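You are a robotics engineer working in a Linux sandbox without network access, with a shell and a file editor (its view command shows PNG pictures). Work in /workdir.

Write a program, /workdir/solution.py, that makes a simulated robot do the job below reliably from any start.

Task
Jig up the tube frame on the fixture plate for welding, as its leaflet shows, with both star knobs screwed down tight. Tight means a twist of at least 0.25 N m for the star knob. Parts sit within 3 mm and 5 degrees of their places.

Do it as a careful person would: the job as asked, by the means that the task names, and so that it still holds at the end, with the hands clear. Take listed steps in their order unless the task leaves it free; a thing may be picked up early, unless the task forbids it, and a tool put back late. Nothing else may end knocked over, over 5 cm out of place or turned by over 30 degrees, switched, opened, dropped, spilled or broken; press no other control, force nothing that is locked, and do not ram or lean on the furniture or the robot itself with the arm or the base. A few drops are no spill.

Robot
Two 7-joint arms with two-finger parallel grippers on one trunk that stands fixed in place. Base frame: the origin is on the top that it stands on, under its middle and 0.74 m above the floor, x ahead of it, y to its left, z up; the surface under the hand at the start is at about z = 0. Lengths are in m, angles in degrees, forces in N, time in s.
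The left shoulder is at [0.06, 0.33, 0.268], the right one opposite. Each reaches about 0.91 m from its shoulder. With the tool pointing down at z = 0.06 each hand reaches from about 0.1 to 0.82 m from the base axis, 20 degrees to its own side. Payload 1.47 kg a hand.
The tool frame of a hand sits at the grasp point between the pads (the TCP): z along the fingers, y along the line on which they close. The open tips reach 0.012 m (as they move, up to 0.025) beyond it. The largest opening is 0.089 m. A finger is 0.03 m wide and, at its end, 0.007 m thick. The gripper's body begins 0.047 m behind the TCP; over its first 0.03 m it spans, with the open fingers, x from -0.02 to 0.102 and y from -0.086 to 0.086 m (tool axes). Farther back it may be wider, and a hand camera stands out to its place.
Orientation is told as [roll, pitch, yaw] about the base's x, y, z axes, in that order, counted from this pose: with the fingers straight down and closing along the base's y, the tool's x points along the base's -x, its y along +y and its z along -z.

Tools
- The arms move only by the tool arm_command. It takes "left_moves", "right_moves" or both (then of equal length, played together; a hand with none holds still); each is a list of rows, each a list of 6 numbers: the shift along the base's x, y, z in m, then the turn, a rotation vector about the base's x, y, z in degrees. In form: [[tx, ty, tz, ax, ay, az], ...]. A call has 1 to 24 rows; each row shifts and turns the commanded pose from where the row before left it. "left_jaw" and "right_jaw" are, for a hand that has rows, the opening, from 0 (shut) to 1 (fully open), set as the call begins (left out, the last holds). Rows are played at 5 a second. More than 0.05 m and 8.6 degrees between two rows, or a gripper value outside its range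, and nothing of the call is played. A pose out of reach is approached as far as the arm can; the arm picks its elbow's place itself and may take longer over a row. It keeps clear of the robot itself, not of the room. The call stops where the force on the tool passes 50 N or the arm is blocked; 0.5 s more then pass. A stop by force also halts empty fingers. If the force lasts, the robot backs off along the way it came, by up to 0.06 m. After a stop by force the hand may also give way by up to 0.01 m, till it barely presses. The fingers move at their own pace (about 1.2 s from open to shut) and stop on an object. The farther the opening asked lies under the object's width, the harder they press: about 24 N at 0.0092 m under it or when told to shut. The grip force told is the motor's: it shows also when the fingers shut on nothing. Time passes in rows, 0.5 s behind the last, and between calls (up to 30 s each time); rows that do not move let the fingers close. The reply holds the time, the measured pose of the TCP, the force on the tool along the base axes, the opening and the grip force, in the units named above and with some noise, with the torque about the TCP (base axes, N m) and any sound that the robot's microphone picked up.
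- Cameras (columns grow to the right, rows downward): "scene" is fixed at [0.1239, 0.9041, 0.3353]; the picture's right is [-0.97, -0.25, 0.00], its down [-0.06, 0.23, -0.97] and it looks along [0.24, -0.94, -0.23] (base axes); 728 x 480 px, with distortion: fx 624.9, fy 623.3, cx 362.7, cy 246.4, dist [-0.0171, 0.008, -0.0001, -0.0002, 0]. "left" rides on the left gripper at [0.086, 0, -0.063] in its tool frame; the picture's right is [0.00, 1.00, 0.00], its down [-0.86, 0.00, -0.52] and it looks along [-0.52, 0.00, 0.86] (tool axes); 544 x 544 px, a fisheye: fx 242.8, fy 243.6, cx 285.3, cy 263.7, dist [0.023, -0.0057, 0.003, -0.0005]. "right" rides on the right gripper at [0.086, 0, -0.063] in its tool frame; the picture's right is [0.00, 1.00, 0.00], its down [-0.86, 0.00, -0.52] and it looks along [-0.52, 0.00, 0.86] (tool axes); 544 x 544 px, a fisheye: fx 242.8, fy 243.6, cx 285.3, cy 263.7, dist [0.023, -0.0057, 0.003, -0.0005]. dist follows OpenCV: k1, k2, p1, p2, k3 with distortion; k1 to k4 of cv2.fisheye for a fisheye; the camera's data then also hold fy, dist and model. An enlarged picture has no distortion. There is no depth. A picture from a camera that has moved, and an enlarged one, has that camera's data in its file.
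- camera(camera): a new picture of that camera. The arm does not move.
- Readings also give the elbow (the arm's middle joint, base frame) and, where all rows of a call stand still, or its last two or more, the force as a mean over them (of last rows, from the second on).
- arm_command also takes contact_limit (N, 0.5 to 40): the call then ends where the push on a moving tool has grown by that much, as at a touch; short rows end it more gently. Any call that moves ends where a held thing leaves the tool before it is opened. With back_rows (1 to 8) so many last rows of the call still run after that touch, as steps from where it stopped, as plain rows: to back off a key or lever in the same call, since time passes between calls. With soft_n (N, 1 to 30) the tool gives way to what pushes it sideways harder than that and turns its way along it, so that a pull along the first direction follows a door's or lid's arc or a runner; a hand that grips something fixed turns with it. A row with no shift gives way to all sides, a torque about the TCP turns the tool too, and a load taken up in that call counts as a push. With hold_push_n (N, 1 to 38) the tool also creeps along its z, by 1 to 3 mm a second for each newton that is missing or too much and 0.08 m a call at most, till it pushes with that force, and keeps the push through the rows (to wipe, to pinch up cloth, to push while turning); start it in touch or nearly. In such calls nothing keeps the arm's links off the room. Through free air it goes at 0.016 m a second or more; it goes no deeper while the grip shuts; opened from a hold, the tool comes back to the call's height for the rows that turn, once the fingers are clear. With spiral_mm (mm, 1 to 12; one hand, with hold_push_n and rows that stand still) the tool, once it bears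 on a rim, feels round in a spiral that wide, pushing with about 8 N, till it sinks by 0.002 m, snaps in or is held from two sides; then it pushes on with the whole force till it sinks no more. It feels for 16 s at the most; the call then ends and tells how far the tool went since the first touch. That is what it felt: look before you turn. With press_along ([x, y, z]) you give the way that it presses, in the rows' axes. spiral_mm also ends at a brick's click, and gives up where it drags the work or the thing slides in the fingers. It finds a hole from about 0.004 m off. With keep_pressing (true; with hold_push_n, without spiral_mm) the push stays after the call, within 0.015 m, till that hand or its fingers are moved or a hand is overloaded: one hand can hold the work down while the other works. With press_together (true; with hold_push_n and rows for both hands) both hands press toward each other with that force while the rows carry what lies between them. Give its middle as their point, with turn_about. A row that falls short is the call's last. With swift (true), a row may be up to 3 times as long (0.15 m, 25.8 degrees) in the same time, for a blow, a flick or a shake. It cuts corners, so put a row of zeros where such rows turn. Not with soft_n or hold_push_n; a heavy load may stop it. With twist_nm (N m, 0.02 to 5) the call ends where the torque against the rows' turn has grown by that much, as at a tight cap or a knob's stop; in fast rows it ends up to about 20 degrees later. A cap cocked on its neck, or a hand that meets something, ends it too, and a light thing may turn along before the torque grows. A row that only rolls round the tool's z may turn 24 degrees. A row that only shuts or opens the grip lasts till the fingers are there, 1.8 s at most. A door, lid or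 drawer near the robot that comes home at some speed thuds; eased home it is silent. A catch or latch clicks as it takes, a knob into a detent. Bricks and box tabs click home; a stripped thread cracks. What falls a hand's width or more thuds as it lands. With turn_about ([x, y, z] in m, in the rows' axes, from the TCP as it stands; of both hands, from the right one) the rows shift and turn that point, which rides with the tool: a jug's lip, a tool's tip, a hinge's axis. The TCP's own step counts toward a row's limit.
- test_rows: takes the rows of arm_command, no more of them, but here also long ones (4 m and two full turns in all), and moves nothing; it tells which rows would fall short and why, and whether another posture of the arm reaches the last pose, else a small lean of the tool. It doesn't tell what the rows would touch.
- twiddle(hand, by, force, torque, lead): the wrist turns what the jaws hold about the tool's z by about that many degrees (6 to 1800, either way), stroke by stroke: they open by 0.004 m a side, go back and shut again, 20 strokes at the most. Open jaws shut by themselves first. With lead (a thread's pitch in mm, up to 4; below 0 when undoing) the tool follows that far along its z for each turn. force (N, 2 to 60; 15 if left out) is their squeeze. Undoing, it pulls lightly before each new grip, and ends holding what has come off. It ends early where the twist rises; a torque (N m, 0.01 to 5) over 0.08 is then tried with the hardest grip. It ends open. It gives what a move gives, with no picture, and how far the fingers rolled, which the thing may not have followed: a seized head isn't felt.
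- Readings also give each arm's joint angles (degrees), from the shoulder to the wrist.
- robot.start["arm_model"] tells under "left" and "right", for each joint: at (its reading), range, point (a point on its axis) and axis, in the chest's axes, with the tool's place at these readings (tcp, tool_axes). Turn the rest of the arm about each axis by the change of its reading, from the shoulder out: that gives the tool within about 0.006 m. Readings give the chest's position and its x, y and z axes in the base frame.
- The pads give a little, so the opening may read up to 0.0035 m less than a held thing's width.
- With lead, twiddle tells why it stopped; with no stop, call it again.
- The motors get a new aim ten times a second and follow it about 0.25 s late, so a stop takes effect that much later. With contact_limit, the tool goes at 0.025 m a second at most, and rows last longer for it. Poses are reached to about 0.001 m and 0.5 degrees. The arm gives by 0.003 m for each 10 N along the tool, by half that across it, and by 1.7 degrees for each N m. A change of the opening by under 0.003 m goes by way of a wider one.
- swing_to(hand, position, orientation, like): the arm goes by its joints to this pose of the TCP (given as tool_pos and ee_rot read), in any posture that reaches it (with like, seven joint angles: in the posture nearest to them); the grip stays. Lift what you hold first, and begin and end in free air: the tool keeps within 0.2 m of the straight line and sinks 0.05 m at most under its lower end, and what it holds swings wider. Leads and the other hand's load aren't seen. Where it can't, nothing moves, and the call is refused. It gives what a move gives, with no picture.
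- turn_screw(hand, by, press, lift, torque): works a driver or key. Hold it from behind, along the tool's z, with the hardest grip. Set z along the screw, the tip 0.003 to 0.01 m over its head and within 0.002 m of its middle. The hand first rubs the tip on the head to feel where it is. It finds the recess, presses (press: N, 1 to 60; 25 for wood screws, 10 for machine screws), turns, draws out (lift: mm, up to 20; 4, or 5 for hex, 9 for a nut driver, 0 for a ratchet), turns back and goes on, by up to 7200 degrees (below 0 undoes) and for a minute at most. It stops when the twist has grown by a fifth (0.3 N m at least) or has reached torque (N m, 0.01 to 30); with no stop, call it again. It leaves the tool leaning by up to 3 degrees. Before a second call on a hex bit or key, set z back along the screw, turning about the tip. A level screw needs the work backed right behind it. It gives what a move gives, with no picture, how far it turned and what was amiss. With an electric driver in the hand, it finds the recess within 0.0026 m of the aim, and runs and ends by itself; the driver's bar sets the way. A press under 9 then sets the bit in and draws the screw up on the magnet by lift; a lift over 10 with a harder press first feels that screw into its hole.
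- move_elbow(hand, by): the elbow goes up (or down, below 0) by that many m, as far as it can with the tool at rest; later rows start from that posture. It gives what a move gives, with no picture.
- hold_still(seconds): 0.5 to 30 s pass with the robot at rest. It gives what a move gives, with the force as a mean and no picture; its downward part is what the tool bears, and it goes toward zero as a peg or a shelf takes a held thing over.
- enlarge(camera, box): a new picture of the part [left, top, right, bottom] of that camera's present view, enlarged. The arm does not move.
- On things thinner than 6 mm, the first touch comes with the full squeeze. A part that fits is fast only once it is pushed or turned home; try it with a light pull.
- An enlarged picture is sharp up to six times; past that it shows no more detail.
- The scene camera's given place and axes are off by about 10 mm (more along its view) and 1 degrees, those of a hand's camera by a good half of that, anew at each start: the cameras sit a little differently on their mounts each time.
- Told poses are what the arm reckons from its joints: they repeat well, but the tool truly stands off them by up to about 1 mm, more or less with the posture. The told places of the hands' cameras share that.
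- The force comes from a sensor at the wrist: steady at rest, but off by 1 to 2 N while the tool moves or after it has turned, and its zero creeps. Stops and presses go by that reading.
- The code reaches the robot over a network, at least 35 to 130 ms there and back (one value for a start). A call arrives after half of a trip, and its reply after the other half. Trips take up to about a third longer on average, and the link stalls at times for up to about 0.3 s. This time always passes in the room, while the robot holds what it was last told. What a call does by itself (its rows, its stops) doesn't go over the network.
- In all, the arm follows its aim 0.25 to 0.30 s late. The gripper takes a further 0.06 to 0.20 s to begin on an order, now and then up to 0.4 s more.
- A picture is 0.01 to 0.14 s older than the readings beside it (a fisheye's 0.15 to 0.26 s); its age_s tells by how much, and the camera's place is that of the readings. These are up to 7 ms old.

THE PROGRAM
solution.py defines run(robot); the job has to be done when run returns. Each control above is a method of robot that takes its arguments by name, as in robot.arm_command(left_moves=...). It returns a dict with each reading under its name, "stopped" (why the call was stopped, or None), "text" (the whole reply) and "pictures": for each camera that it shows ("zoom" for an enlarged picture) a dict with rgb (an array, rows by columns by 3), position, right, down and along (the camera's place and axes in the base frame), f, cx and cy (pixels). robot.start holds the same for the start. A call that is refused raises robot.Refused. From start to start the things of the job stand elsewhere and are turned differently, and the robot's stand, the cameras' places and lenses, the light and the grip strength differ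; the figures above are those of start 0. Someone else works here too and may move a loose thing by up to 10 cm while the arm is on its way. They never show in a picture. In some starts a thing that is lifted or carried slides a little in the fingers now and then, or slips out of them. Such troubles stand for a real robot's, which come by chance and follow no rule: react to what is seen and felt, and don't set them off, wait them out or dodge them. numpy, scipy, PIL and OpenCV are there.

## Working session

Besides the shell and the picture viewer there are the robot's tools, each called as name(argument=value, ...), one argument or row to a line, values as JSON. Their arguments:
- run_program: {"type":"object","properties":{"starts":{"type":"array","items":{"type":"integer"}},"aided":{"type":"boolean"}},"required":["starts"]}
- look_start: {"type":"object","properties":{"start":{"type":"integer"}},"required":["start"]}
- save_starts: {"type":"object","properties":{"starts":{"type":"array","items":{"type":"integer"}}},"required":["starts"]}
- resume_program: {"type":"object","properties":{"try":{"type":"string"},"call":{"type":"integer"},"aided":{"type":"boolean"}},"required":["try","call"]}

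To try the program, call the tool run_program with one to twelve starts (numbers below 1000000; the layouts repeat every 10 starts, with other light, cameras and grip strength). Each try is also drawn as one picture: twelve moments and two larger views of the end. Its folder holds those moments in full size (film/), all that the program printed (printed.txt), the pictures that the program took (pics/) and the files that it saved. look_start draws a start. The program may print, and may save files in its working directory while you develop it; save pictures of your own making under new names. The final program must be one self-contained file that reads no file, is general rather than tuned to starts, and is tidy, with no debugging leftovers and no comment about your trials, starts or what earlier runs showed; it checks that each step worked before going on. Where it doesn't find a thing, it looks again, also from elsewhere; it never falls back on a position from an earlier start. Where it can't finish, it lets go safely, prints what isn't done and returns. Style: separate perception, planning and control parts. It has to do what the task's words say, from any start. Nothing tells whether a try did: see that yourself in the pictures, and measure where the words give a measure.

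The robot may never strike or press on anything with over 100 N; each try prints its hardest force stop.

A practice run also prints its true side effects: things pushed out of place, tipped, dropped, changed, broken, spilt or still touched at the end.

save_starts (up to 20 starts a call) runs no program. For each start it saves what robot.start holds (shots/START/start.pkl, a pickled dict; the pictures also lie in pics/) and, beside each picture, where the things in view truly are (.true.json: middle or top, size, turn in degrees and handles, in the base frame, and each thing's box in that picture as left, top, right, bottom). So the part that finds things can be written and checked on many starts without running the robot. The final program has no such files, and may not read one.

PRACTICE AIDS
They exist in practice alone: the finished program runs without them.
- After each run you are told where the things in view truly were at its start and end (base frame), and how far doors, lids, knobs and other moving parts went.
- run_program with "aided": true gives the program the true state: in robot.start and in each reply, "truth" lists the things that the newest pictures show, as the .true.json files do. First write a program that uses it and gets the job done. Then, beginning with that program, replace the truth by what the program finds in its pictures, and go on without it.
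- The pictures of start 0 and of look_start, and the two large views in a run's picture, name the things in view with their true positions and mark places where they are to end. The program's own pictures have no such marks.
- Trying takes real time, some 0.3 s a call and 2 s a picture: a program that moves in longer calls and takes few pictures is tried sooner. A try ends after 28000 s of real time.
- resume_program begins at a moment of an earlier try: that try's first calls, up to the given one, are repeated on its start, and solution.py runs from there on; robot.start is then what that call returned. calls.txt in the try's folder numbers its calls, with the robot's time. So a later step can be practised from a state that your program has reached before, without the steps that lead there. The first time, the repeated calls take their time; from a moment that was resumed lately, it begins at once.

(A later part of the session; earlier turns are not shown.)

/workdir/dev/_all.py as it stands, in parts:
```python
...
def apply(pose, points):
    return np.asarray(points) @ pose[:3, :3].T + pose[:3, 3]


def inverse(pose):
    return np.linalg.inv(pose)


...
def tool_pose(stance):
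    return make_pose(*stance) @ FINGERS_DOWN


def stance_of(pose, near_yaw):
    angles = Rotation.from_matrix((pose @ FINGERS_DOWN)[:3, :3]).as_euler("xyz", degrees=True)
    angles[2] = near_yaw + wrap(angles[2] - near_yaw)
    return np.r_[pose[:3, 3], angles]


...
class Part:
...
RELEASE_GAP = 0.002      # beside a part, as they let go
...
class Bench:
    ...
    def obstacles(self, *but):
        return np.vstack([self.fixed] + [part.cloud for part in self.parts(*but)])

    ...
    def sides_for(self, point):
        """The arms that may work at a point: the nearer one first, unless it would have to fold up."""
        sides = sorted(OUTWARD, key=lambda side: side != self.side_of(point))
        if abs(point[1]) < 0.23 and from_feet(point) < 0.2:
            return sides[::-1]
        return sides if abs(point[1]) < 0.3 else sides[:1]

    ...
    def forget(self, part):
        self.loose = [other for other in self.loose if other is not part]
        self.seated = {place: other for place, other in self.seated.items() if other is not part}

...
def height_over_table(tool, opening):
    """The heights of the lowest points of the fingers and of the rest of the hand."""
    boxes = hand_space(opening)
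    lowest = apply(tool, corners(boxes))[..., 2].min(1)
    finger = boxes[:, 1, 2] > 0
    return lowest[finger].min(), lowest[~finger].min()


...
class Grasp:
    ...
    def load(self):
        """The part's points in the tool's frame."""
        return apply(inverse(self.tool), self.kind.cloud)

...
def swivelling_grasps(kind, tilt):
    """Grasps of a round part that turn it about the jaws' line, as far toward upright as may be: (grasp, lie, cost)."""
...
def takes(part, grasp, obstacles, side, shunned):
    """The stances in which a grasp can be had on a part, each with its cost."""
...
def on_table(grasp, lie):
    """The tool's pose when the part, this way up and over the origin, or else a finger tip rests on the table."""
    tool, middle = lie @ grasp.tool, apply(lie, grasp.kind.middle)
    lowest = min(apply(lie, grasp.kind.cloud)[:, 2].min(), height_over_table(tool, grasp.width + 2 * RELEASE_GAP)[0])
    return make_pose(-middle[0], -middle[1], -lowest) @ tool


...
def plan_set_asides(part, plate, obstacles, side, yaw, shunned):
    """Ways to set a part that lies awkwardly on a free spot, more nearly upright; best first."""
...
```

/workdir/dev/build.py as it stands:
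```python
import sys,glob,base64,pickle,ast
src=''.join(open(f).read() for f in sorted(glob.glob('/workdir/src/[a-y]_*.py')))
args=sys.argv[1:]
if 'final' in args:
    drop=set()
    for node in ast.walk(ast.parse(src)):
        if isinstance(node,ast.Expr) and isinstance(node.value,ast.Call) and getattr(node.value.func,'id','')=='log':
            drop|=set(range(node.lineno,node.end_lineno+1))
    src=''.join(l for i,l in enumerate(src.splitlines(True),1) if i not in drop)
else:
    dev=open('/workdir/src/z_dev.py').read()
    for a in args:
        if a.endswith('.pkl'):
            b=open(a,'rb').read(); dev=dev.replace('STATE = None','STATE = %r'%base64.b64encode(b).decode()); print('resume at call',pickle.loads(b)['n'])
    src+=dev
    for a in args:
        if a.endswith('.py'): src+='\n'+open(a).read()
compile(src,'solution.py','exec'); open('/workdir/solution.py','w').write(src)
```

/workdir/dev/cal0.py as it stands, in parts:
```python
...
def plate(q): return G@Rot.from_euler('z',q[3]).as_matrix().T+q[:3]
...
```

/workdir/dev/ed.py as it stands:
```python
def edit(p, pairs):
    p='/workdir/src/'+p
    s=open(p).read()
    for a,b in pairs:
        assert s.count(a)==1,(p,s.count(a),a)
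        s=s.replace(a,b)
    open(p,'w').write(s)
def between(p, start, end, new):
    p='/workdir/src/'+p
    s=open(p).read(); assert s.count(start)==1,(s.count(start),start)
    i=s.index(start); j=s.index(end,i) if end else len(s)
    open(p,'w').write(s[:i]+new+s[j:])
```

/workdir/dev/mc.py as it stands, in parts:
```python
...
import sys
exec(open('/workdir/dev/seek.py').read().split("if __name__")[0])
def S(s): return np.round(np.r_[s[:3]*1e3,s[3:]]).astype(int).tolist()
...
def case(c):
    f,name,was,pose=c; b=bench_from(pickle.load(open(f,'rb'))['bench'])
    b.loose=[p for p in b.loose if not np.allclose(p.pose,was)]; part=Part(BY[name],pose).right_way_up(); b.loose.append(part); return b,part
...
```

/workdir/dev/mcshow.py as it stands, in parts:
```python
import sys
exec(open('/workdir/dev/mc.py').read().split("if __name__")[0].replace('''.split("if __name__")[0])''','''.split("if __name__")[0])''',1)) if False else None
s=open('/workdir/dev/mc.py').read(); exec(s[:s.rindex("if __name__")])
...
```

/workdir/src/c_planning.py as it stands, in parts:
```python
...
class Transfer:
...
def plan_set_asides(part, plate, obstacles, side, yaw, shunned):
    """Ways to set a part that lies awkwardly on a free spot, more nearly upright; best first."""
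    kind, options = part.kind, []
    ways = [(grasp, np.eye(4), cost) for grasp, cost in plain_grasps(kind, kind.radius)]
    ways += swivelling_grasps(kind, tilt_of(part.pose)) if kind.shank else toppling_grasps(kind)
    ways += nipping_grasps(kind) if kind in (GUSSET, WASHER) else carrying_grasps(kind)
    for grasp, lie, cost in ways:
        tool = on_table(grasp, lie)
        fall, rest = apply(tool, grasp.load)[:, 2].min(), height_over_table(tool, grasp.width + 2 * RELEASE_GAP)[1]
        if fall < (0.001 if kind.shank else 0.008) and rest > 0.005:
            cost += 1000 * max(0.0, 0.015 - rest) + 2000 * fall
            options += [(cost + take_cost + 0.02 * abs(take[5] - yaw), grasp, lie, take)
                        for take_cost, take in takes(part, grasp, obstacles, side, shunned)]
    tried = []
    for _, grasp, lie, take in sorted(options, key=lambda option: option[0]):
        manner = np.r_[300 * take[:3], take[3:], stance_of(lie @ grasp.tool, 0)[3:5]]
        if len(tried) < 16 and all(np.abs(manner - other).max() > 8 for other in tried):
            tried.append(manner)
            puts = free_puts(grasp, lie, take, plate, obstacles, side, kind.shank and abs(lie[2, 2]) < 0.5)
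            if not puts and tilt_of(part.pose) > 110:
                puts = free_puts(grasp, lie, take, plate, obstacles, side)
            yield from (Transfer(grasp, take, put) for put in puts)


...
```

```bash
cd /workdir; cat > /tmp/c154.py <<'E'
import sys
s=open('/workdir/dev/mc.py').read(); exec(s[:s.rindex("if __name__")])
b,part=case(pickle.load(open('/workdir/dev/mc_1.pkl','rb'))[154]); kind=part.kind
print(b.plate[:3,3], [(p.kind.name,np.round(p.middle*1e3)) for p in b.loose])
for it in range(4):
    sides=b.sides_for(part.middle); ob=b.obstacles(part)
    print('at',np.round(part.middle*1e3),np.round(part.pose[:3,2],2),sides)
    for s_ in sides:
        for t in itertools.islice(plan_set_asides(part,b.plate,ob,s_,0,[]),1):
            pose=tool_pose(t.put)@inverse(t.grasp.tool); print(s_,S(t.take),S(t.put),t.grasp.width,np.round(pose[:3,2],2))
    t=next(x for s_ in sides for x in itertools.islice(plan_set_asides(part,b.plate,ob,s_,0,[]),1))
    pose=tool_pose(t.put)@inverse(t.grasp.tool); b.forget(part); part=Part(kind,pose); b.loose.append(part)
E
OMP_NUM_THREADS=1 python3 /tmp/c154.py
```

```text
[0.32789327 0.01433794 0.034     ] [('star knob', array([555., 305.,   9.])), ('star knob', array([355., 182.,  18.]))]
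at [355. 182.  18.] [ 0.11 -0.99  0.  ] ['left', 'right']
left [359, 191, 34, 13, 0, 96] [371, 312, 37, 0, 0, 90] 0.03801937735804838 [-0. -1.  0.]
right [359, 191, 34, -13, 0, -84] [141, 82, 37, 0, 0, -90] 0.03801937735804838 [ 0. -1.  0.]
at [370. 304.  19.] [-0. -1.  0.] ['left']
left [371, 302, 37, 0, 0, 90] [371, 302, 37, 0, 0, 90] 0.03801937735804838 [-0. -1.  0.]
at [370. 304.  19.] [-0. -1.  0.] ['left']
left [371, 302, 37, 0, 0, 90] [371, 302, 37, 0, 0, 90] 0.03801937735804838 [-0. -1.  0.]
at [370. 304.  19.] [-0. -1.  0.] ['left']
left [371, 302, 37, 0, 0, 90] [371, 302, 37, 0, 0, 90] 0.03801937735804838 [-0. -1.  0.]
```

```bash
cd /workdir; cat > /tmp/c154b.py <<'E'
import sys
s=open('/workdir/dev/mc.py').read(); exec(s[:s.rindex("if __name__")])
b,part=case(pickle.load(open('/workdir/dev/mc_1.pkl','rb'))[154]); kind=part.kind
ob=b.obstacles(part)
t=next(plan_set_asides(part,b.plate,ob,'left',0,[]))
pose=tool_pose(t.put)@inverse(t.grasp.tool); b.forget(part); part=Part(kind,pose); b.loose.append(part)
ob=b.obstacles(part)
out=[]
for grasp,lie,cost in swivelling_grasps(kind,90):
    if abs(lie[2,2])<0.5: continue
    tool=on_table(grasp,lie); fall,rest=apply(tool,grasp.load)[:,2].min(),height_over_table(tool,grasp.width+2*RELEASE_GAP)[1]
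    if fall<0.001 and rest>0.005:
        for c,take in takes(part,grasp,ob,'left',[]):
            out.append((round(cost+c+1000*max(0,0.015-rest)),round(cost),S(take),S(stance_of(tool,0)),round(rest,4)))
for o in sorted(out)[:10]: print(o)
print(len(out))
E
OMP_NUM_THREADS=1 python3 /tmp/c154b.py
```

```text
(65, 21, [371, 289, 32, 0, -30, 90], [-12, 1, 25, 0, 60, -180], np.float64(0.0108))
(66, 24, [371, 288, 34, 0, -30, 90], [-15, 1, 26, 0, 60, -180], np.float64(0.0119))
2
```

```bash
cd /workdir; python3 - <<'E'
exec(open('/workdir/dev/ed.py').read())
edit('c_planning.py',[('''    tried = []
    for _, grasp, lie, take in sorted(options, key=lambda option: option[0]):
        manner = np.r_[300 * take[:3], take[3:], stance_of(lie @ grasp.tool, 0)[3:5]]
        if len(tried) < 16 and all(np.abs(manner - other).max() > 8 for other in tried):
''','''    tried, pointless = [], set()
    for _, grasp, lie, take in sorted(options, key=lambda option: option[0]):
        manner = np.r_[300 * take[:3], take[3:], stance_of(lie @ grasp.tool, 0)[3:5]]
        way_up = round(lie[2, 2], 1)
        if len(tried) < 16 and way_up not in pointless and all(np.abs(manner - other).max() > 8 for other in tried):
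'''),
('''            yield from (Transfer(grasp, take, put) for put in puts)
''','''            if puts and np.linalg.norm(puts[0][:3] - take[:3]) < 0.012 and np.abs(puts[0] - take)[3:].max() < 10:
                pointless.add(way_up)  # it lies as well as that already
            else:
                yield from (Transfer(grasp, take, put) for put in puts)
''')])
E
python3 dev/build.py; OMP_NUM_THREADS=1 python3 dev/mc.py plan dev/mc_1.pkl 154; ls /tmp/*.txt | head; (OMP_NUM_THREADS=1 timeout 560 python3 dev/mc.py plan dev/mc_1.pkl > /tmp/r1.txt &  OMP_NUM_THREADS=1 timeout 560 python3 dev/mc.py plan dev/mc_2.pkl > /tmp/r2.txt; wait); wc -l /tmp/r1.txt /tmp/r2.txt; cat /tmp/r1.txt /tmp/r2.txt | awk '{print $2,$(NF-1)}' | sort | uniq -c | sort -k2,2 -k1,1nr
```

```text
154 star_knob [355, 183, 18] 90 aside,aside,direct 4
/tmp/a1.txt
/tmp/after.txt
/tmp/b2.txt
/tmp/before.txt
/tmp/mc1.txt
/tmp/mc2.txt
/tmp/side.txt
/tmp/t16a.txt
/tmp/t16b.txt
/tmp/tubeseeks.txt
  200 /tmp/r1.txt
  200 /tmp/r2.txt
  400 total
     45 clamp_bar direct
      3 clamp_bar aside,direct
     19 clamp_washer direct
     15 clamp_washer aside,direct
      4 clamp_washer under,aside,direct
      3 clamp_washer drag,direct
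      3 clamp_washer unseat,aside,direct
      2 clamp_washer under,direct
      1 clamp_washer NONE
      1 clamp_washer dragL,direct
      1 clamp_washer unseat,direct
     23 corner_gusset aside,direct
     19 corner_gusset direct
      3 corner_gusset drag,direct
      1 corner_gusset drag,aside,direct
      1 corner_gusset dragL,direct
      1 corner_gusset stir,aside,direct
     21 long_tube aside,direct
     16 long_tube direct
      3 long_tube asideP,direct
     23 short_tube direct
     22 short_tube aside,direct
      1 short_tube drag,direct
     25 star_knob direct
      9 star_knob aside,direct
      6 star_knob aside,aside,direct
      2 star_knob aside,aside,aside,direct
      1 star_knob under,under,aside,aside,direct
      1 star_knob unseat,aside,aside,direct
      1 star_knob unseat,unseat,unseat,aside,aside,aside,direct
     70 stop_pin aside,direct
     35 stop_pin aside,aside,direct
     10 stop_pin aside,aside,aside,direct
      5 stop_pin direct
      3 stop_pin aside,aside,aside,aside,direct
      1 stop_pin drag,aside,aside,direct
```

```bash
cd /workdir; sed -i 's/^PICK, NDROPS = .*/PICK, NDROPS = list(range(18)), 3/; s/^CAP, MINUTES = .*/CAP, MINUTES = 1700, 60/' dev/inject.py; python3 dev/build.py dev/inject.py; cp -r src dev/src_v4
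```

```text
(no output)
```

run_program(
  starts=[42,43,44,45,46,48,49,50,51,53,55,57],
  aided=true,
)

```text
start 42: the program ran to its end; ended at 1544 s after 837 calls; force stops 0; side effects: fj pin2 on the floor; picture: runs/027_start42/film.png
truly, at the start (base frame, m): stop pin middle [0.227, -0.19, 0.029], turned -90.0 degrees; stop pin middle [0.227, -0.242, 0.029], turned -90.0 degrees; stop pin middle [0.227, -0.294, 0.029], turned -90.0 degrees; stop pin middle [0.279, -0.19, 0.029], turned -90.0 degrees; stop pin middle [0.279, -0.242, 0.029], turned -90.0 degrees; stop pin middle [0.279, -0.294, 0.029], turned -90.0 degrees; long tube middle [0.285, 0.214, 0.01], turned -5.0 degrees; short tube middle [0.248, 0.311, 0.01], turned 4.0 degrees; corner gusset middle [0.373, -0.202, 0.016], turned -90.0 degrees; clamp bar middle [0.445, -0.294, 0.006], turned 0.0 degrees; clamp washer middle [0.334, -0.21, 0.014], turned -90.0 degrees; long tube middle [0.319, 0.263, 0.01], turned -2.0 degrees; short tube middle [0.269, 0.357, 0.01], turned 1.0 degrees; corner gusset middle [0.373, -0.282, 0.016], turned -90.0 degrees; clamp bar middle [0.498, -0.249, 0.006], turned -6.0 degrees; clamp washer middle [0.334, -0.272, 0.014], turned -90.0 degrees
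truly, at the end (base frame, m): stop pin middle [0.427, 0.09, 0.039], turned -90.0 degrees; stop pin middle [0.427, -0.06, 0.039], turned -90.0 degrees; stop pin middle [0.327, 0.14, 0.039], turned -90.0 degrees; stop pin middle [0.227, 0.09, 0.039], turned -90.0 degrees; stop pin middle [0.227, -0.06, 0.039], turned -92.0 degrees; long tube middle [0.285, 0.214, 0.01], turned -5.0 degrees; short tube middle [0.248, 0.311, 0.01], turned 4.0 degrees; corner gusset middle [0.373, -0.202, 0.016], turned -90.0 degrees; clamp bar middle [0.445, -0.294, 0.006], turned 0.0 degrees; clamp washer middle [0.334, -0.21, 0.014], turned -90.0 degrees; long tube middle [0.319, 0.263, 0.01], turned -2.0 degrees; short tube middle [0.269, 0.357, 0.01], turned 1.0 degrees; corner gusset middle [0.373, -0.282, 0.016], turned -90.0 degrees; clamp bar middle [0.498, -0.249, 0.006], turned -6.0 degrees; clamp washer middle [0.334, -0.272, 0.014], turned -90.0 degrees; star knob middle [0.479, 0.132, 0.01], turned -118.0 degrees
Trying again: the stop pin slipped out of the fingers.
Trying again: the right arm fell short.
Trying again: the stop pin slipped out of the fingers.
Trying again: the right arm was blocked.
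Traceback (most recent call last):
  File "solution.py", line 2321, in run
    if not STATE: return plain_run(robot)
                         ~~~~~~~~~^^^^^^^
  File "solution.py", line 2253, in run
    job.work()
    ~~~~~~~~^^
  File "solution.py", line 1936, in work
    self.fill_all()
    ~~~~~~~~~~~~~^^
  File "solution.py", line 1947, in fill_all
    self.advance(place)
    ~~~~~~~~~~~~^^^^^^^
  File "solution.py", line 2334, in advance
    now[0] = self.bench.places.index(place); return plain_advance(self, place)
                                                    ~~~~~~~~~~~~~^^^^^^^^^^^^^
  File "solution.py", line 1969, in advance
    self.scout.search(place.kind, bench.plate[:3, 3])
    ~~~~~~~~~~~~~~~~~^^^^^^^^^^^^^^^^^^^^^^^^^^^^^^^^
  File "solution.py", line 1844, in search
    views = self.look_from(arm, eyes_around(spot, 0.08, 0.24))
  File "solution.py", line 1822, in look_from
    views.append(arm.look() if point is None else arm.look_at(point, radius))
                 ~~~~~~~~^^
  File "solution.py", line 1705, in look
    return self.view(self.robot.camera(camera=self.side)["pictures"][self.side])
                     ~~~~~~~~~~~~~~~~~^^^^^^^^^^^^^^^^^^
  File "solution.py", line 2278, in call
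    if s.n > s.cap or time.time() > s.end: raise SystemExit("CAP")
                                           ^^^^^^^^^^^^^^^^^^^^^^^
SystemExit: CAP

start 43: the program ran to its end; ended at 1900 s after 1178 calls; force stops 0; side effects: none; picture: runs/027_start43/film.png
truly, at the start (base frame, m): stop pin middle [0.227, -0.19, 0.029], turned -90.0 degrees; stop pin middle [0.227, -0.242, 0.029], turned -90.0 degrees; stop pin middle [0.227, -0.294, 0.029], turned -90.0 degrees; stop pin middle [0.279, -0.19, 0.029], turned -90.0 degrees; stop pin middle [0.279, -0.242, 0.029], turned -90.0 degrees; stop pin middle [0.279, -0.294, 0.029], turned -90.0 degrees; long tube middle [0.329, 0.193, 0.01], turned 0.0 degrees; short tube middle [0.341, 0.31, 0.01], turned 3.0 degrees; corner gusset middle [0.373, -0.202, 0.016], turned -90.0 degrees; clamp bar middle [0.44, -0.288, 0.006], turned 2.0 degrees; clamp washer middle [0.334, -0.21, 0.014], turned -90.0 degrees; long tube middle [0.323, 0.236, 0.01], turned 0.0 degrees; short tube middle [0.258, 0.366, 0.01], turned 0.0 degrees; corner gusset middle [0.373, -0.282, 0.016], turned -90.0 degrees; clamp bar middle [0.495, -0.274, 0.006], turned -7.0 degrees; clamp washer middle [0.334, -0.272, 0.014], turned -90.0 degrees
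truly, at the end (base frame, m): stop pin middle [0.327, -0.11, 0.039], turned -112.0 degrees; stop pin middle [0.227, 0.09, 0.039], turned -89.0 degrees; stop pin middle [0.227, -0.06, 0.039], turned -91.0 degrees; stop pin middle [0.327, 0.14, 0.039], turned -90.0 degrees; stop pin middle [0.427, 0.09, 0.039], turned -84.0 degrees; stop pin middle [0.427, -0.06, 0.039], turned -105.0 degrees; long tube middle [0.249, 0.016, 0.044], turned -90.0 degrees; short tube middle [0.328, -0.088, 0.044], turned -2.0 degrees; corner gusset middle [0.376, -0.062, 0.038], turned 43.0 degrees; clamp bar middle [0.327, -0.035, 0.06], turned 90.0 degrees; clamp washer middle [0.327, 0.066, 0.068], turned -90.0 degrees; long tube middle [0.405, 0.016, 0.044], turned 90.0 degrees; short tube middle [0.326, 0.118, 0.044], turned -180.0 degrees; corner gusset middle [0.277, 0.09, 0.038], turned -135.0 degrees; clamp bar middle [0.327, 0.065, 0.06], turned -90.0 degrees; clamp washer middle [0.327, -0.035, 0.068], turned -90.0 degrees
Trying again: the stop pin slipped out of the fingers.
Trying again: the corner gusset slipped out of the fingers.
Trying again: the clamp bar slipped out of the fingers.
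Trying again: the long tube slipped out of the fingers.
Traceback (most recent call last):
  File "solution.py", line 2321, in run
    if not STATE: return plain_run(robot)
                         ~~~~~~~~~^^^^^^^
  File "solution.py", line 2253, in run
    job.work()
    ~~~~~~~~^^
  File "solution.py", line 1936, in work
    self.fill_all()
    ~~~~~~~~~~~~~^^
  File "solution.py", line 1947, in fill_all
    self.advance(place)
    ~~~~~~~~~~~~^^^^^^^
  File "solution.py", line 2334, in advance
    now[0] = self.bench.places.index(place); return plain_advance(self, place)
                                                    ~~~~~~~~~~~~~^^^^^^^^^^^^^
  File "solution.py", line 1971, in advance
    or self.push_home(part, place) or self.bring(part, place) or self.make_room(part)):
                                      ~~~~~~~~~~^^^^^^^^^^^^^
  File "solution.py", line 2025, in bring
    self.screw_down(arm, place, THREAD_LEFT)
    ~~~~~~~~~~~~~~~^^^^^^^^^^^^^^^^^^^^^^^^^
  File "solution.py", line 2140, in screw_down
    travel, stopped = arm.twiddle(1800, TIGHTENING_TWIST)
                      ~~~~~~~~~~~^^^^^^^^^^^^^^^^^^^^^^^^
  File "solution.py", line 1697, in twiddle
    self.reply = self.robot.twiddle(hand=self.side, by=by, lead=1000 * THREAD_PITCH * np.sign(by), torque=twist)
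                 ~~~~~~~~~~~~~~~~~~^^^^^^^^^^^^^^^^^^^^^^^^^^^^^^^^^^^^^^^^^^^^^^^^^^^^^^^^^^^^^^^^^^^^^^^^^^^^^
  File "solution.py", line 2278, in call
    if s.n > s.cap or time.time() > s.end: raise SystemExit("CAP")
                                           ^^^^^^^^^^^^^^^^^^^^^^^
SystemExit: CAP

start 44: the program ran to its end; ended at 1446 s after 815 calls; force stops 0; side effects: none; picture: runs/027_start44/film.png
truly, at the start (base frame, m): stop pin middle [0.227, -0.19, 0.029], turned -90.0 degrees; stop pin middle [0.227, -0.242, 0.029], turned -90.0 degrees; stop pin middle [0.227, -0.294, 0.029], turned -90.0 degrees; stop pin middle [0.279, -0.19, 0.029], turned -90.0 degrees; stop pin middle [0.279, -0.242, 0.029], turned -90.0 degrees; stop pin middle [0.279, -0.294, 0.029], turned -90.0 degrees; long tube middle [0.334, 0.208, 0.01], turned 6.0 degrees; short tube middle [0.352, 0.312, 0.01], turned -1.0 degrees; corner gusset middle [0.373, -0.202, 0.016], turned -90.0 degrees; clamp bar middle [0.442, -0.257, 0.006], turned 0.0 degrees; clamp washer middle [0.334, -0.21, 0.014], turned -90.0 degrees; long tube middle [0.312, 0.261, 0.01], turned 1.0 degrees; short tube middle [0.302, 0.359, 0.01], turned -4.0 degrees; corner gusset middle [0.373, -0.282, 0.016], turned -90.0 degrees; clamp bar middle [0.494, -0.233, 0.006], turned -2.0 degrees; clamp washer middle [0.334, -0.272, 0.014], turned -90.0 degrees
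truly, at the end (base frame, m): stop pin middle [0.427, 0.09, 0.039], turned -90.0 degrees; stop pin middle [0.427, -0.06, 0.039], turned -89.0 degrees; stop pin middle [0.327, -0.11, 0.039], turned -89.0 degrees; stop pin middle [0.327, 0.14, 0.039], turned -101.0 degrees; stop pin middle [0.227, 0.09, 0.039], turned -90.0 degrees; stop pin middle [0.227, -0.06, 0.039], turned -86.0 degrees; long tube middle [0.249, 0.014, 0.044], turned -90.0 degrees; short tube middle [0.327, -0.088, 0.044], turned 0.0 degrees; corner gusset middle [0.377, -0.06, 0.038], turned 45.0 degrees; clamp bar middle [0.327, 0.066, 0.06], turned 90.0 degrees; clamp washer middle [0.327, 0.065, 0.068], turned -90.0 degrees; long tube middle [0.405, 0.014, 0.044], turned -90.0 degrees; short tube middle [0.328, 0.117, 0.044], turned 180.0 degrees; corner gusset middle [0.277, 0.09, 0.038], turned -135.0 degrees; clamp bar middle [0.327, -0.034, 0.06], turned -90.0 degrees; clamp washer middle [0.327, -0.034, 0.068], turned -90.0 degrees
Trying again: the stop pin slipped out of the fingers.
Trying again: the long tube slipped out of the fingers.
Trying again: the left arm fell short.
Trying again: the star knob slipped out of the fingers.
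The frame is jigged up.

start 45: the program ran to its end; ended at 1859 s after 1277 calls; force stops 0; side effects: none; picture: runs/027_start45/film.png
truly, at the start (base frame, m): stop pin middle [0.227, -0.09, 0.029], turned -90.0 degrees; stop pin middle [0.227, -0.142, 0.029], turned -90.0 degrees; stop pin middle [0.227, -0.194, 0.029], turned -90.0 degrees; stop pin middle [0.279, -0.09, 0.029], turned -90.0 degrees; stop pin middle [0.279, -0.142, 0.029], turned -90.0 degrees; stop pin middle [0.279, -0.194, 0.029], turned -90.0 degrees; long tube middle [0.295, 0.309, 0.01], turned 0.0 degrees; short tube middle [0.307, 0.401, 0.01], turned -1.0 degrees; corner gusset middle [0.373, -0.102, 0.016], turned -90.0 degrees; clamp bar middle [0.45, -0.2, 0.006], turned -2.0 degrees; clamp washer middle [0.334, -0.11, 0.014], turned -90.0 degrees; long tube middle [0.317, 0.358, 0.01], turned 0.0 degrees; short tube middle [0.165, 0.463, 0.01], turned -2.0 degrees; corner gusset middle [0.373, -0.182, 0.016], turned -90.0 degrees; clamp bar middle [0.509, -0.119, 0.006], turned 0.0 degrees; clamp washer middle [0.334, -0.172, 0.014], turned -90.0 degrees
truly, at the end (base frame, m): stop pin middle [0.427, 0.19, 0.039], turned -90.0 degrees; stop pin middle [0.427, 0.04, 0.039], turned -90.0 degrees; stop pin middle [0.327, -0.01, 0.039], turned -96.0 degrees; stop pin middle [0.327, 0.24, 0.039], turned -90.0 degrees; stop pin middle [0.227, 0.19, 0.039], turned -90.0 degrees; stop pin middle [0.227, 0.04, 0.039], turned -90.0 degrees; long tube middle [0.249, 0.115, 0.044], turned -90.0 degrees; short tube middle [0.327, 0.013, 0.044], turned -1.0 degrees; corner gusset middle [0.376, 0.04, 0.038], turned 44.0 degrees; clamp bar middle [0.327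, 0.065, 0.06], turned -90.0 degrees; clamp washer middle [0.327, 0.165, 0.068], turned -15.0 degrees; long tube middle [0.405, 0.115, 0.044], turned 90.0 degrees; short tube middle [0.327, 0.218, 0.044], turned -1.0 degrees; corner gusset middle [0.277, 0.191, 0.038], turned -136.0 degrees; clamp bar middle [0.327, 0.165, 0.06], turned 90.0 degrees; clamp washer middle [0.327, 0.065, 0.068], turned -61.0 degrees
Trying again: the long tube slipped out of the fingers.
Trying again: the fingers met something on their way to the long tube.
Trying again: the short tube slipped out of the fingers.
Trying again: the clamp bar slipped out of the fingers.
Trying again: the clamp washer is not where it was.
Trying again: the fingers missed the clamp washer.
Trying again: the fingers missed the clamp washer.
Traceback (most recent call last):
  File "solution.py", line 2321, in run
    if not STATE: return plain_run(robot)
                         ~~~~~~~~~^^^^^^^
  File "solution.py", line 2253, in run
    job.work()
    ~~~~~~~~^^
  File "solution.py", line 1936, in work
    self.fill_all()
    ~~~~~~~~~~~~~^^
  File "solution.py", line 1947, in fill_all
    self.advance(place)
    ~~~~~~~~~~~~^^^^^^^
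  File "solution.py", line 2334, in advance
    now[0] = self.bench.places.index(place); return plain_advance(self, place)
                                                    ~~~~~~~~~~~~~^^^^^^^^^^^^^
  File "solution.py", line 1971, in advance
    or self.push_home(part, place) or self.bring(part, place) or self.make_room(part)):
                                      ~~~~~~~~~~^^^^^^^^^^^^^
  File "solution.py", line 2025, in bring
    self.screw_down(arm, place, THREAD_LEFT)
    ~~~~~~~~~~~~~~~^^^^^^^^^^^^^^^^^^^^^^^^^
  File "solution.py", line 2140, in screw_down
    travel, stopped = arm.twiddle(1800, TIGHTENING_TWIST)
                      ~~~~~~~~~~~^^^^^^^^^^^^^^^^^^^^^^^^
  File "solution.py", line 1697, in twiddle
    self.reply = self.robot.twiddle(hand=self.side, by=by, lead=1000 * THREAD_PITCH * np.sign(by), torque=twist)
                 ~~~~~~~~~~~~~~~~~~^^^^^^^^^^^^^^^^^^^^^^^^^^^^^^^^^^^^^^^^^^^^^^^^^^^^^^^^^^^^^^^^^^^^^^^^^^^^^
  File "solution.py", line 2278, in call
    if s.n > s.cap or time.time() > s.end: raise SystemExit("CAP")
                                           ^^^^^^^^^^^^^^^^^^^^^^^
SystemExit: CAP

start 46: the program ran to its end; ended at 1256 s after 700 calls; force stops 0; side effects: none; picture: runs/027_start46/film.png
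truly, at the start (base frame, m): stop pin middle [0.227, -0.19, 0.029], turned -90.0 degrees; stop pin middle [0.227, -0.242, 0.029], turned -90.0 degrees; stop pin middle [0.227, -0.294, 0.029], turned -90.0 degrees; stop pin middle [0.279, -0.19, 0.029], turned -90.0 degrees; stop pin middle [0.279, -0.242, 0.029], turned -90.0 degrees; stop pin middle [0.279, -0.294, 0.029], turned -90.0 degrees; long tube middle [0.274, 0.213, 0.01], turned -3.0 degrees; short tube middle [0.317, 0.309, 0.01], turned 3.0 degrees; corner gusset middle [0.373, -0.202, 0.016], turned -90.0 degrees; clamp bar middle [0.441, -0.269, 0.006], turned 2.0 degrees; clamp washer middle [0.334, -0.21, 0.014], turned -90.0 degrees; long tube middle [0.317, 0.258, 0.01], turned 0.0 degrees; short tube middle [0.32, 0.349, 0.01], turned 0.0 degrees; corner gusset middle [0.373, -0.282, 0.016], turned -90.0 degrees; clamp bar middle [0.503, -0.289, 0.006], turned 1.0 degrees; clamp washer middle [0.334, -0.272, 0.014], turned -90.0 degrees
truly, at the end (base frame, m): stop pin middle [0.427, 0.09, 0.039], turned -83.0 degrees; stop pin middle [0.427, -0.06, 0.039], turned -89.0 degrees; stop pin middle [0.327, -0.11, 0.039], turned -90.0 degrees; stop pin middle [0.327, 0.14, 0.039], turned -90.0 degrees; stop pin middle [0.227, 0.09, 0.039], turned -90.0 degrees; stop pin middle [0.227, -0.06, 0.039], turned -91.0 degrees; long tube middle [0.249, 0.014, 0.044], turned -90.0 degrees; short tube middle [0.328, -0.088, 0.044], turned 0.0 degrees; corner gusset middle [0.377, -0.06, 0.038], turned 45.0 degrees; clamp bar middle [0.326, 0.065, 0.06], turned 90.0 degrees; clamp washer middle [0.327, 0.066, 0.068], turned -90.0 degrees; long tube middle [0.405, 0.015, 0.044], turned 90.0 degrees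; short tube middle [0.327, 0.118, 0.044], turned 179.0 degrees; corner gusset middle [0.277, 0.091, 0.038], turned -135.0 degrees; clamp bar middle [0.327, -0.036, 0.06], turned -90.0 degrees; clamp washer middle [0.327, -0.035, 0.068], turned -90.0 degrees
Trying again: the long tube slipped out of the fingers.
Trying again: the clamp bar slipped out of the fingers.
Trying again: the clamp bar slipped out of the fingers.
The frame is jigged up.

start 48: the program ran to its end; ended at 1890 s after 1113 calls; force stops 0; side effects: none; picture: runs/027_start48/film.png
truly, at the start (base frame, m): stop pin middle [0.227, -0.19, 0.029], turned -90.0 degrees; stop pin middle [0.227, -0.242, 0.029], turned -90.0 degrees; stop pin middle [0.227, -0.294, 0.029], turned -90.0 degrees; stop pin middle [0.279, -0.19, 0.029], turned -90.0 degrees; stop pin middle [0.279, -0.242, 0.029], turned -90.0 degrees; stop pin middle [0.279, -0.294, 0.029], turned -90.0 degrees; long tube middle [0.292, 0.212, 0.01], turned -3.0 degrees; short tube middle [0.264, 0.301, 0.01], turned -4.0 degrees; corner gusset middle [0.373, -0.202, 0.016], turned -90.0 degrees; clamp bar middle [0.445, -0.26, 0.006], turned -3.0 degrees; clamp washer middle [0.334, -0.21, 0.014], turned -90.0 degrees; long tube middle [0.317, 0.258, 0.01], turned 0.0 degrees; short tube middle [0.268, 0.359, 0.01], turned 3.0 degrees; corner gusset middle [0.373, -0.282, 0.016], turned -90.0 degrees; clamp bar middle [0.498, -0.252, 0.006], turned 6.0 degrees; clamp washer middle [0.334, -0.272, 0.014], turned -90.0 degrees
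truly, at the end (base frame, m): stop pin middle [0.427, 0.09, 0.039], turned -77.0 degrees; stop pin middle [0.227, 0.091, 0.039], turned -102.0 degrees; stop pin middle [0.327, -0.11, 0.039], turned -90.0 degrees; stop pin middle [0.327, 0.14, 0.039], turned -98.0 degrees; stop pin middle [0.427, -0.06, 0.039], turned -79.0 degrees; stop pin middle [0.227, -0.06, 0.039], turned -90.0 degrees; long tube middle [0.249, 0.014, 0.044], turned -90.0 degrees; short tube middle [0.326, -0.088, 0.044], turned 0.0 degrees; corner gusset middle [0.376, -0.059, 0.038], turned 47.0 degrees; clamp bar middle [0.327, 0.065, 0.06], turned 90.0 degrees; clamp washer middle [0.327, 0.066, 0.068], turned -90.0 degrees; long tube middle [0.405, 0.015, 0.044], turned 90.0 degrees; short tube middle [0.326, 0.117, 0.044], turned -180.0 degrees; corner gusset middle [0.276, 0.09, 0.038], turned -135.0 degrees; clamp bar middle [0.327, -0.035, 0.06], turned 90.0 degrees; clamp washer middle [0.327, -0.034, 0.068], turned -75.0 degrees
Trying again: the stop pin slipped out of the fingers.
Trying again: the clamp bar slipped out of the fingers.
Trying again: the clamp washer slipped out of the fingers.
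Trying again: the star knob slipped out of the fingers.
The frame is jigged up.

start 49: the program ran to its end; ended at 1751 s after 964 calls; force stops 0; side effects: none; picture: runs/027_start49/film.png
truly, at the start (base frame, m): stop pin middle [0.227, -0.19, 0.029], turned -90.0 degrees; stop pin middle [0.227, -0.242, 0.029], turned -90.0 degrees; stop pin middle [0.227, -0.294, 0.029], turned -90.0 degrees; stop pin middle [0.279, -0.19, 0.029], turned -90.0 degrees; stop pin middle [0.279, -0.242, 0.029], turned -90.0 degrees; stop pin middle [0.279, -0.294, 0.029], turned -90.0 degrees; long tube middle [0.311, 0.214, 0.01], turned 2.0 degrees; short tube middle [0.213, 0.306, 0.01], turned 1.0 degrees; corner gusset middle [0.373, -0.202, 0.016], turned -90.0 degrees; clamp bar middle [0.445, -0.221, 0.006], turned 3.0 degrees; clamp washer middle [0.334, -0.21, 0.014], turned -90.0 degrees; long tube middle [0.3, 0.259, 0.01], turned -1.0 degrees; short tube middle [0.291, 0.36, 0.01], turned -2.0 degrees; corner gusset middle [0.373, -0.282, 0.016], turned -90.0 degrees; clamp bar middle [0.501, -0.21, 0.006], turned 5.0 degrees; clamp washer middle [0.334, -0.272, 0.014], turned -90.0 degrees
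truly, at the end (base frame, m): stop pin middle [0.327, 0.14, 0.039], turned -90.0 degrees; stop pin middle [0.227, 0.09, 0.039], turned -88.0 degrees; stop pin middle [0.227, -0.06, 0.039], turned -91.0 degrees; stop pin middle [0.327, -0.11, 0.039], turned -169.0 degrees; stop pin middle [0.427, 0.09, 0.039], turned -89.0 degrees; stop pin middle [0.427, -0.06, 0.039], turned -91.0 degrees; long tube middle [0.249, 0.015, 0.044], turned -90.0 degrees; short tube middle [0.328, -0.088, 0.044], turned -1.0 degrees; corner gusset middle [0.377, -0.06, 0.038], turned 45.0 degrees; clamp bar middle [0.327, 0.066, 0.06], turned 91.0 degrees; clamp washer middle [0.327, 0.065, 0.068], turned 81.0 degrees; long tube middle [0.405, 0.016, 0.044], turned 90.0 degrees; short tube middle [0.326, 0.118, 0.044], turned 179.0 degrees; corner gusset middle [0.277, 0.091, 0.038], turned -135.0 degrees; clamp bar middle [0.327, -0.036, 0.06], turned 90.0 degrees; clamp washer middle [0.327, -0.035, 0.068], turned -90.0 degrees
Trying again: the stop pin slipped out of the fingers.
Trying again: the left arm fell short.
Trying again: the stop pin slipped out of the fingers.
Trying again: the left arm fell short.
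Trying again: the clamp washer slipped out of the fingers.
Trying again: the star knob slipped out of the fingers.
The frame is jigged up.

start 50: the program ran to its end; ended at 1714 s after 949 calls; force stops 0; side effects: none; picture: runs/027_start50/film.png
truly, at the start (base frame, m): stop pin middle [0.227, -0.19, 0.029], turned -90.0 degrees; stop pin middle [0.227, -0.242, 0.029], turned -90.0 degrees; stop pin middle [0.227, -0.294, 0.029], turned -90.0 degrees; stop pin middle [0.279, -0.19, 0.029], turned -90.0 degrees; stop pin middle [0.279, -0.242, 0.029], turned -90.0 degrees; stop pin middle [0.279, -0.294, 0.029], turned -90.0 degrees; long tube middle [0.309, 0.207, 0.01], turned 7.0 degrees; short tube middle [0.27, 0.313, 0.01], turned 0.0 degrees; corner gusset middle [0.373, -0.202, 0.016], turned -90.0 degrees; clamp bar middle [0.441, -0.27, 0.006], turned -1.0 degrees; clamp washer middle [0.334, -0.21, 0.014], turned -90.0 degrees; long tube middle [0.304, 0.26, 0.01], turned -1.0 degrees; short tube middle [0.292, 0.354, 0.01], turned 0.0 degrees; corner gusset middle [0.373, -0.282, 0.016], turned -90.0 degrees; clamp bar middle [0.498, -0.279, 0.006], turned 8.0 degrees; clamp washer middle [0.334, -0.266, 0.014], turned -92.0 degrees
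truly, at the end (base frame, m): stop pin middle [0.427, 0.09, 0.039], turned -90.0 degrees; stop pin middle [0.427, -0.06, 0.039], turned -89.0 degrees; stop pin middle [0.227, -0.06, 0.039], turned -90.0 degrees; stop pin middle [0.327, 0.14, 0.039], turned -85.0 degrees; stop pin middle [0.227, 0.09, 0.039], turned -89.0 degrees; stop pin middle [0.327, -0.11, 0.039], turned -169.0 degrees; long tube middle [0.249, 0.015, 0.044], turned -90.0 degrees; short tube middle [0.327, -0.088, 0.044], turned 0.0 degrees; corner gusset middle [0.377, -0.06, 0.038], turned 45.0 degrees; clamp bar middle [0.327, 0.066, 0.06], turned -90.0 degrees; clamp washer middle [0.327, 0.065, 0.068], turned -90.0 degrees; long tube middle [0.405, 0.016, 0.044], turned 90.0 degrees; short tube middle [0.327, 0.118, 0.044], turned -180.0 degrees; corner gusset middle [0.278, 0.09, 0.038], turned -135.0 degrees; clamp bar middle [0.327, -0.034, 0.06], turned -90.0 degrees; clamp washer middle [0.327, -0.034, 0.068], turned -92.0 degrees
Trying again: the stop pin slipped out of the fingers.
Trying again: the stop pin slipped out of the fingers.
Trying again: the long tube slipped out of the fingers.
Trying again: the clamp bar slipped out of the fingers.
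Trying again: the clamp bar slipped out of the fingers.
The frame is jigged up.

start 51: the program ran to its end; ended at 1610 s after 880 calls; force stops 0; side effects: none; picture: runs/027_start51/film.png
truly, at the start (base frame, m): stop pin middle [0.227, -0.19, 0.029], turned -90.0 degrees; stop pin middle [0.227, -0.242, 0.029], turned -90.0 degrees; stop pin middle [0.227, -0.294, 0.029], turned -90.0 degrees; stop pin middle [0.279, -0.19, 0.029], turned -90.0 degrees; stop pin middle [0.279, -0.242, 0.029], turned -90.0 degrees; stop pin middle [0.279, -0.294, 0.029], turned -90.0 degrees; long tube middle [0.302, 0.207, 0.01], turned 8.0 degrees; short tube middle [0.331, 0.316, 0.01], turned -2.0 degrees; corner gusset middle [0.373, -0.202, 0.016], turned -90.0 degrees; clamp bar middle [0.439, -0.29, 0.006], turned -6.0 degrees; clamp washer middle [0.334, -0.21, 0.014], turned -90.0 degrees; long tube middle [0.317, 0.258, 0.01], turned 0.0 degrees; short tube middle [0.292, 0.354, 0.01], turned 0.0 degrees; corner gusset middle [0.373, -0.282, 0.016], turned -90.0 degrees; clamp bar middle [0.504, -0.262, 0.006], turned -3.0 degrees; clamp washer middle [0.334, -0.272, 0.014], turned -90.0 degrees
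truly, at the end (base frame, m): stop pin middle [0.427, 0.09, 0.039], turned -79.0 degrees; stop pin middle [0.427, -0.06, 0.039], turned -101.0 degrees; stop pin middle [0.327, -0.11, 0.039], turned -89.0 degrees; stop pin middle [0.327, 0.14, 0.039], turned -90.0 degrees; stop pin middle [0.227, 0.09, 0.039], turned -90.0 degrees; stop pin middle [0.227, -0.06, 0.039], turned -91.0 degrees; long tube middle [0.249, 0.015, 0.044], turned -90.0 degrees; short tube middle [0.326, -0.088, 0.044], turned 180.0 degrees; corner gusset middle [0.377, -0.06, 0.038], turned 45.0 degrees; clamp bar middle [0.327, 0.065, 0.06], turned -90.0 degrees; clamp washer middle [0.327, 0.066, 0.068], turned -90.0 degrees; long tube middle [0.405, 0.015, 0.044], turned 90.0 degrees; short tube middle [0.327, 0.118, 0.044], turned 180.0 degrees; corner gusset middle [0.278, 0.09, 0.038], turned -135.0 degrees; clamp bar middle [0.327, -0.035, 0.06], turned -90.0 degrees; clamp washer middle [0.327, -0.034, 0.068], turned -90.0 degrees
Trying again: the long tube slipped out of the fingers.
Trying again: the short tube slipped out of the fingers.
Trying again: the star knob slipped out of the fingers.
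The frame is jigged up.

start 53: the program ran to its end; ended at 1745 s after 1124 calls; force stops 4, the hardest at 50 N; side effects: none; picture: runs/027_start53/film.png
truly, at the start (base frame, m): stop pin middle [0.227, -0.19, 0.029], turned -90.0 degrees; stop pin middle [0.227, -0.242, 0.029], turned -90.0 degrees; stop pin middle [0.227, -0.294, 0.029], turned -90.0 degrees; stop pin middle [0.279, -0.19, 0.029], turned -90.0 degrees; stop pin middle [0.279, -0.242, 0.029], turned -90.0 degrees; stop pin middle [0.279, -0.294, 0.029], turned -90.0 degrees; long tube middle [0.329, 0.193, 0.01], turned 0.0 degrees; short tube middle [0.341, 0.309, 0.01], turned 3.0 degrees; corner gusset middle [0.373, -0.202, 0.016], turned -90.0 degrees; clamp bar middle [0.44, -0.288, 0.006], turned 2.0 degrees; clamp washer middle [0.334, -0.21, 0.014], turned -90.0 degrees; long tube middle [0.323, 0.236, 0.01], turned 0.0 degrees; short tube middle [0.258, 0.366, 0.01], turned 0.0 degrees; corner gusset middle [0.373, -0.282, 0.016], turned -90.0 degrees; clamp bar middle [0.495, -0.275, 0.006], turned -7.0 degrees; clamp washer middle [0.334, -0.272, 0.014], turned -90.0 degrees
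truly, at the end (base frame, m): stop pin middle [0.427, 0.09, 0.039], turned -78.0 degrees; stop pin middle [0.427, -0.06, 0.039], turned -101.0 degrees; stop pin middle [0.327, -0.11, 0.039], turned 56.0 degrees; stop pin middle [0.327, 0.14, 0.039], turned -101.0 degrees; stop pin middle [0.227, 0.09, 0.039], turned -101.0 degrees; stop pin middle [0.227, -0.06, 0.039], turned -79.0 degrees; long tube middle [0.25, 0.015, 0.044], turned -90.0 degrees; short tube middle [0.328, -0.087, 0.044], turned -1.0 degrees; corner gusset middle [0.277, 0.089, 0.038], turned -135.0 degrees; clamp bar middle [0.44, -0.288, 0.006], turned 2.0 degrees; clamp washer middle [0.352, -0.226, 0.006], turned -102.0 degrees; long tube middle [0.405, 0.015, 0.044], turned 90.0 degrees; short tube middle [0.328, 0.117, 0.044], turned -180.0 degrees; corner gusset middle [0.377, -0.06, 0.038], turned 44.0 degrees; clamp bar middle [0.495, -0.275, 0.006], turned -7.0 degrees; clamp washer middle [0.334, -0.272, 0.014], turned -90.0 degrees
Trying again: the stop pin slipped out of the fingers.
Trying again: the fingers met something on their way to the long tube.
Trying again: the fingers met something on their way to the long tube.
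Trying again: the fingers met something on their way to the long tube.
Trying again: the fingers met something on their way to the long tube.
Trying again: the fingers met something on their way to the long tube.
Trying again: the fingers met something on their way to the long tube.
Trying again: the fingers met something on their way to the long tube.
Trying again: the fingers met something on their way to the long tube.
Trying again: the short tube slipped out of the fingers.
Trying again: the corner gusset slipped out of the fingers.
Trying again: the corner gusset slipped out of the fingers.
Traceback (most recent call last):
  File "solution.py", line 2321, in run
    if not STATE: return plain_run(robot)
                         ~~~~~~~~~^^^^^^^
  File "solution.py", line 2253, in run
    job.work()
    ~~~~~~~~^^
  File "solution.py", line 1936, in work
    self.fill_all()
    ~~~~~~~~~~~~~^^
  File "solution.py", line 1947, in fill_all
    self.advance(place)
    ~~~~~~~~~~~~^^^^^^^
  File "solution.py", line 2334, in advance
    now[0] = self.bench.places.index(place); return plain_advance(self, place)
                                                    ~~~~~~~~~~~~~^^^^^^^^^^^^^
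  File "solution.py", line 1961, in advance
    self.scout.review()
    ~~~~~~~~~~~~~~~~~^^
  File "solution.py", line 1901, in review
    views = self.look_from(arm, eyes_around(bench.plate[:3, 3], 0.11, 0.24))
  File "solution.py", line 1822, in look_from
    views.append(arm.look() if point is None else arm.look_at(point, radius))
                 ~~~~~~~~^^
  File "solution.py", line 1705, in look
    return self.view(self.robot.camera(camera=self.side)["pictures"][self.side])
                     ~~~~~~~~~~~~~~~~~^^^^^^^^^^^^^^^^^^
  File "solution.py", line 2278, in call
    if s.n > s.cap or time.time() > s.end: raise SystemExit("CAP")
                                           ^^^^^^^^^^^^^^^^^^^^^^^
SystemExit: CAP

start 55: the program ran to its end; ended at 1753 s after 1089 calls; force stops 1, the hardest at 50 N; side effects: none; picture: runs/027_start55/film.png
truly, at the start (base frame, m): stop pin middle [0.227, -0.09, 0.029], turned -90.0 degrees; stop pin middle [0.227, -0.142, 0.029], turned -90.0 degrees; stop pin middle [0.227, -0.194, 0.029], turned -90.0 degrees; stop pin middle [0.279, -0.09, 0.029], turned -90.0 degrees; stop pin middle [0.279, -0.142, 0.029], turned -90.0 degrees; stop pin middle [0.279, -0.194, 0.029], turned -90.0 degrees; long tube middle [0.295, 0.309, 0.01], turned 0.0 degrees; short tube middle [0.307, 0.401, 0.01], turned -1.0 degrees; corner gusset middle [0.373, -0.102, 0.016], turned -90.0 degrees; clamp bar middle [0.45, -0.2, 0.006], turned -2.0 degrees; clamp washer middle [0.334, -0.11, 0.014], turned -90.0 degrees; long tube middle [0.317, 0.358, 0.01], turned 0.0 degrees; short tube middle [0.165, 0.463, 0.01], turned -2.0 degrees; corner gusset middle [0.373, -0.182, 0.016], turned -90.0 degrees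; clamp bar middle [0.509, -0.119, 0.006], turned 0.0 degrees; clamp washer middle [0.334, -0.172, 0.014], turned -90.0 degrees
truly, at the end (base frame, m): stop pin middle [0.427, 0.19, 0.039], turned -89.0 degrees; stop pin middle [0.427, 0.04, 0.039], turned -89.0 degrees; stop pin middle [0.327, -0.01, 0.039], turned -83.0 degrees; stop pin middle [0.327, 0.24, 0.039], turned -90.0 degrees; stop pin middle [0.227, 0.19, 0.039], turned -80.0 degrees; stop pin middle [0.227, 0.04, 0.039], turned -98.0 degrees; long tube middle [0.249, 0.114, 0.044], turned -90.0 degrees; short tube middle [0.328, 0.012, 0.044], turned -2.0 degrees; corner gusset middle [0.376, 0.038, 0.038], turned 43.0 degrees; clamp bar middle [0.327, 0.065, 0.06], turned -90.0 degrees; clamp washer middle [0.327, 0.165, 0.068], turned -116.0 degrees; long tube middle [0.405, 0.116, 0.044], turned 90.0 degrees; short tube middle [0.327, 0.218, 0.044], turned 180.0 degrees; corner gusset middle [0.277, 0.19, 0.038], turned -135.0 degrees; clamp bar middle [0.327, 0.165, 0.06], turned 90.0 degrees; clamp washer middle [0.327, 0.065, 0.068], turned -82.0 degrees
Trying again: the long tube slipped out of the fingers.
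Trying again: the corner gusset slipped out of the fingers.
Trying again: the clamp washer slipped out of the fingers.
Trying again: the clamp washer slipped out of the fingers.
Trying again: the fingers missed the clamp washer.
Trying again: the clamp washer slipped out of the fingers.
Not in place: corner gusset

start 57: the program ran to its end; ended at 1489 s after 807 calls; force stops 0; side effects: none; picture: runs/027_start57/film.png
truly, at the start (base frame, m): stop pin middle [0.227, -0.19, 0.029], turned -90.0 degrees; stop pin middle [0.227, -0.242, 0.029], turned -90.0 degrees; stop pin middle [0.227, -0.294, 0.029], turned -90.0 degrees; stop pin middle [0.279, -0.19, 0.029], turned -90.0 degrees; stop pin middle [0.279, -0.242, 0.029], turned -90.0 degrees; stop pin middle [0.279, -0.294, 0.029], turned -90.0 degrees; long tube middle [0.191, 0.193, 0.01], turned 0.0 degrees; short tube middle [0.246, 0.31, 0.01], turned -5.0 degrees; corner gusset middle [0.373, -0.202, 0.016], turned -90.0 degrees; clamp bar middle [0.444, -0.257, 0.006], turned 1.0 degrees; clamp washer middle [0.334, -0.21, 0.014], turned -90.0 degrees; long tube middle [0.282, 0.258, 0.01], turned -4.0 degrees; short tube middle [0.306, 0.359, 0.01], turned -1.0 degrees; corner gusset middle [0.373, -0.282, 0.016], turned -90.0 degrees; clamp bar middle [0.505, -0.294, 0.006], turned 0.0 degrees; clamp washer middle [0.334, -0.272, 0.014], turned -90.0 degrees
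truly, at the end (base frame, m): stop pin middle [0.427, -0.06, 0.039], turned -71.0 degrees; stop pin middle [0.227, 0.09, 0.039], turned -60.0 degrees; stop pin middle [0.327, -0.11, 0.039], turned -90.0 degrees; stop pin middle [0.327, 0.14, 0.039], turned -90.0 degrees; stop pin middle [0.427, 0.09, 0.039], turned -90.0 degrees; stop pin middle [0.227, -0.06, 0.039], turned -90.0 degrees; long tube middle [0.249, 0.014, 0.044], turned -90.0 degrees; short tube middle [0.327, -0.088, 0.044], turned -1.0 degrees; corner gusset middle [0.377, -0.061, 0.038], turned 44.0 degrees; clamp bar middle [0.327, 0.065, 0.06], turned 90.0 degrees; clamp washer middle [0.327, 0.065, 0.068], turned -90.0 degrees; long tube middle [0.405, 0.014, 0.044], turned -90.0 degrees; short tube middle [0.327, 0.118, 0.044], turned 180.0 degrees; corner gusset middle [0.278, 0.09, 0.038], turned -135.0 degrees; clamp bar middle [0.327, -0.035, 0.06], turned -90.0 degrees; clamp washer middle [0.327, -0.034, 0.068], turned -90.0 degrees
Trying again: the stop pin slipped out of the fingers.
Trying again: the long tube slipped out of the fingers.
Trying again: the star knob slipped out of the fingers.
The frame is jigged up.
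```

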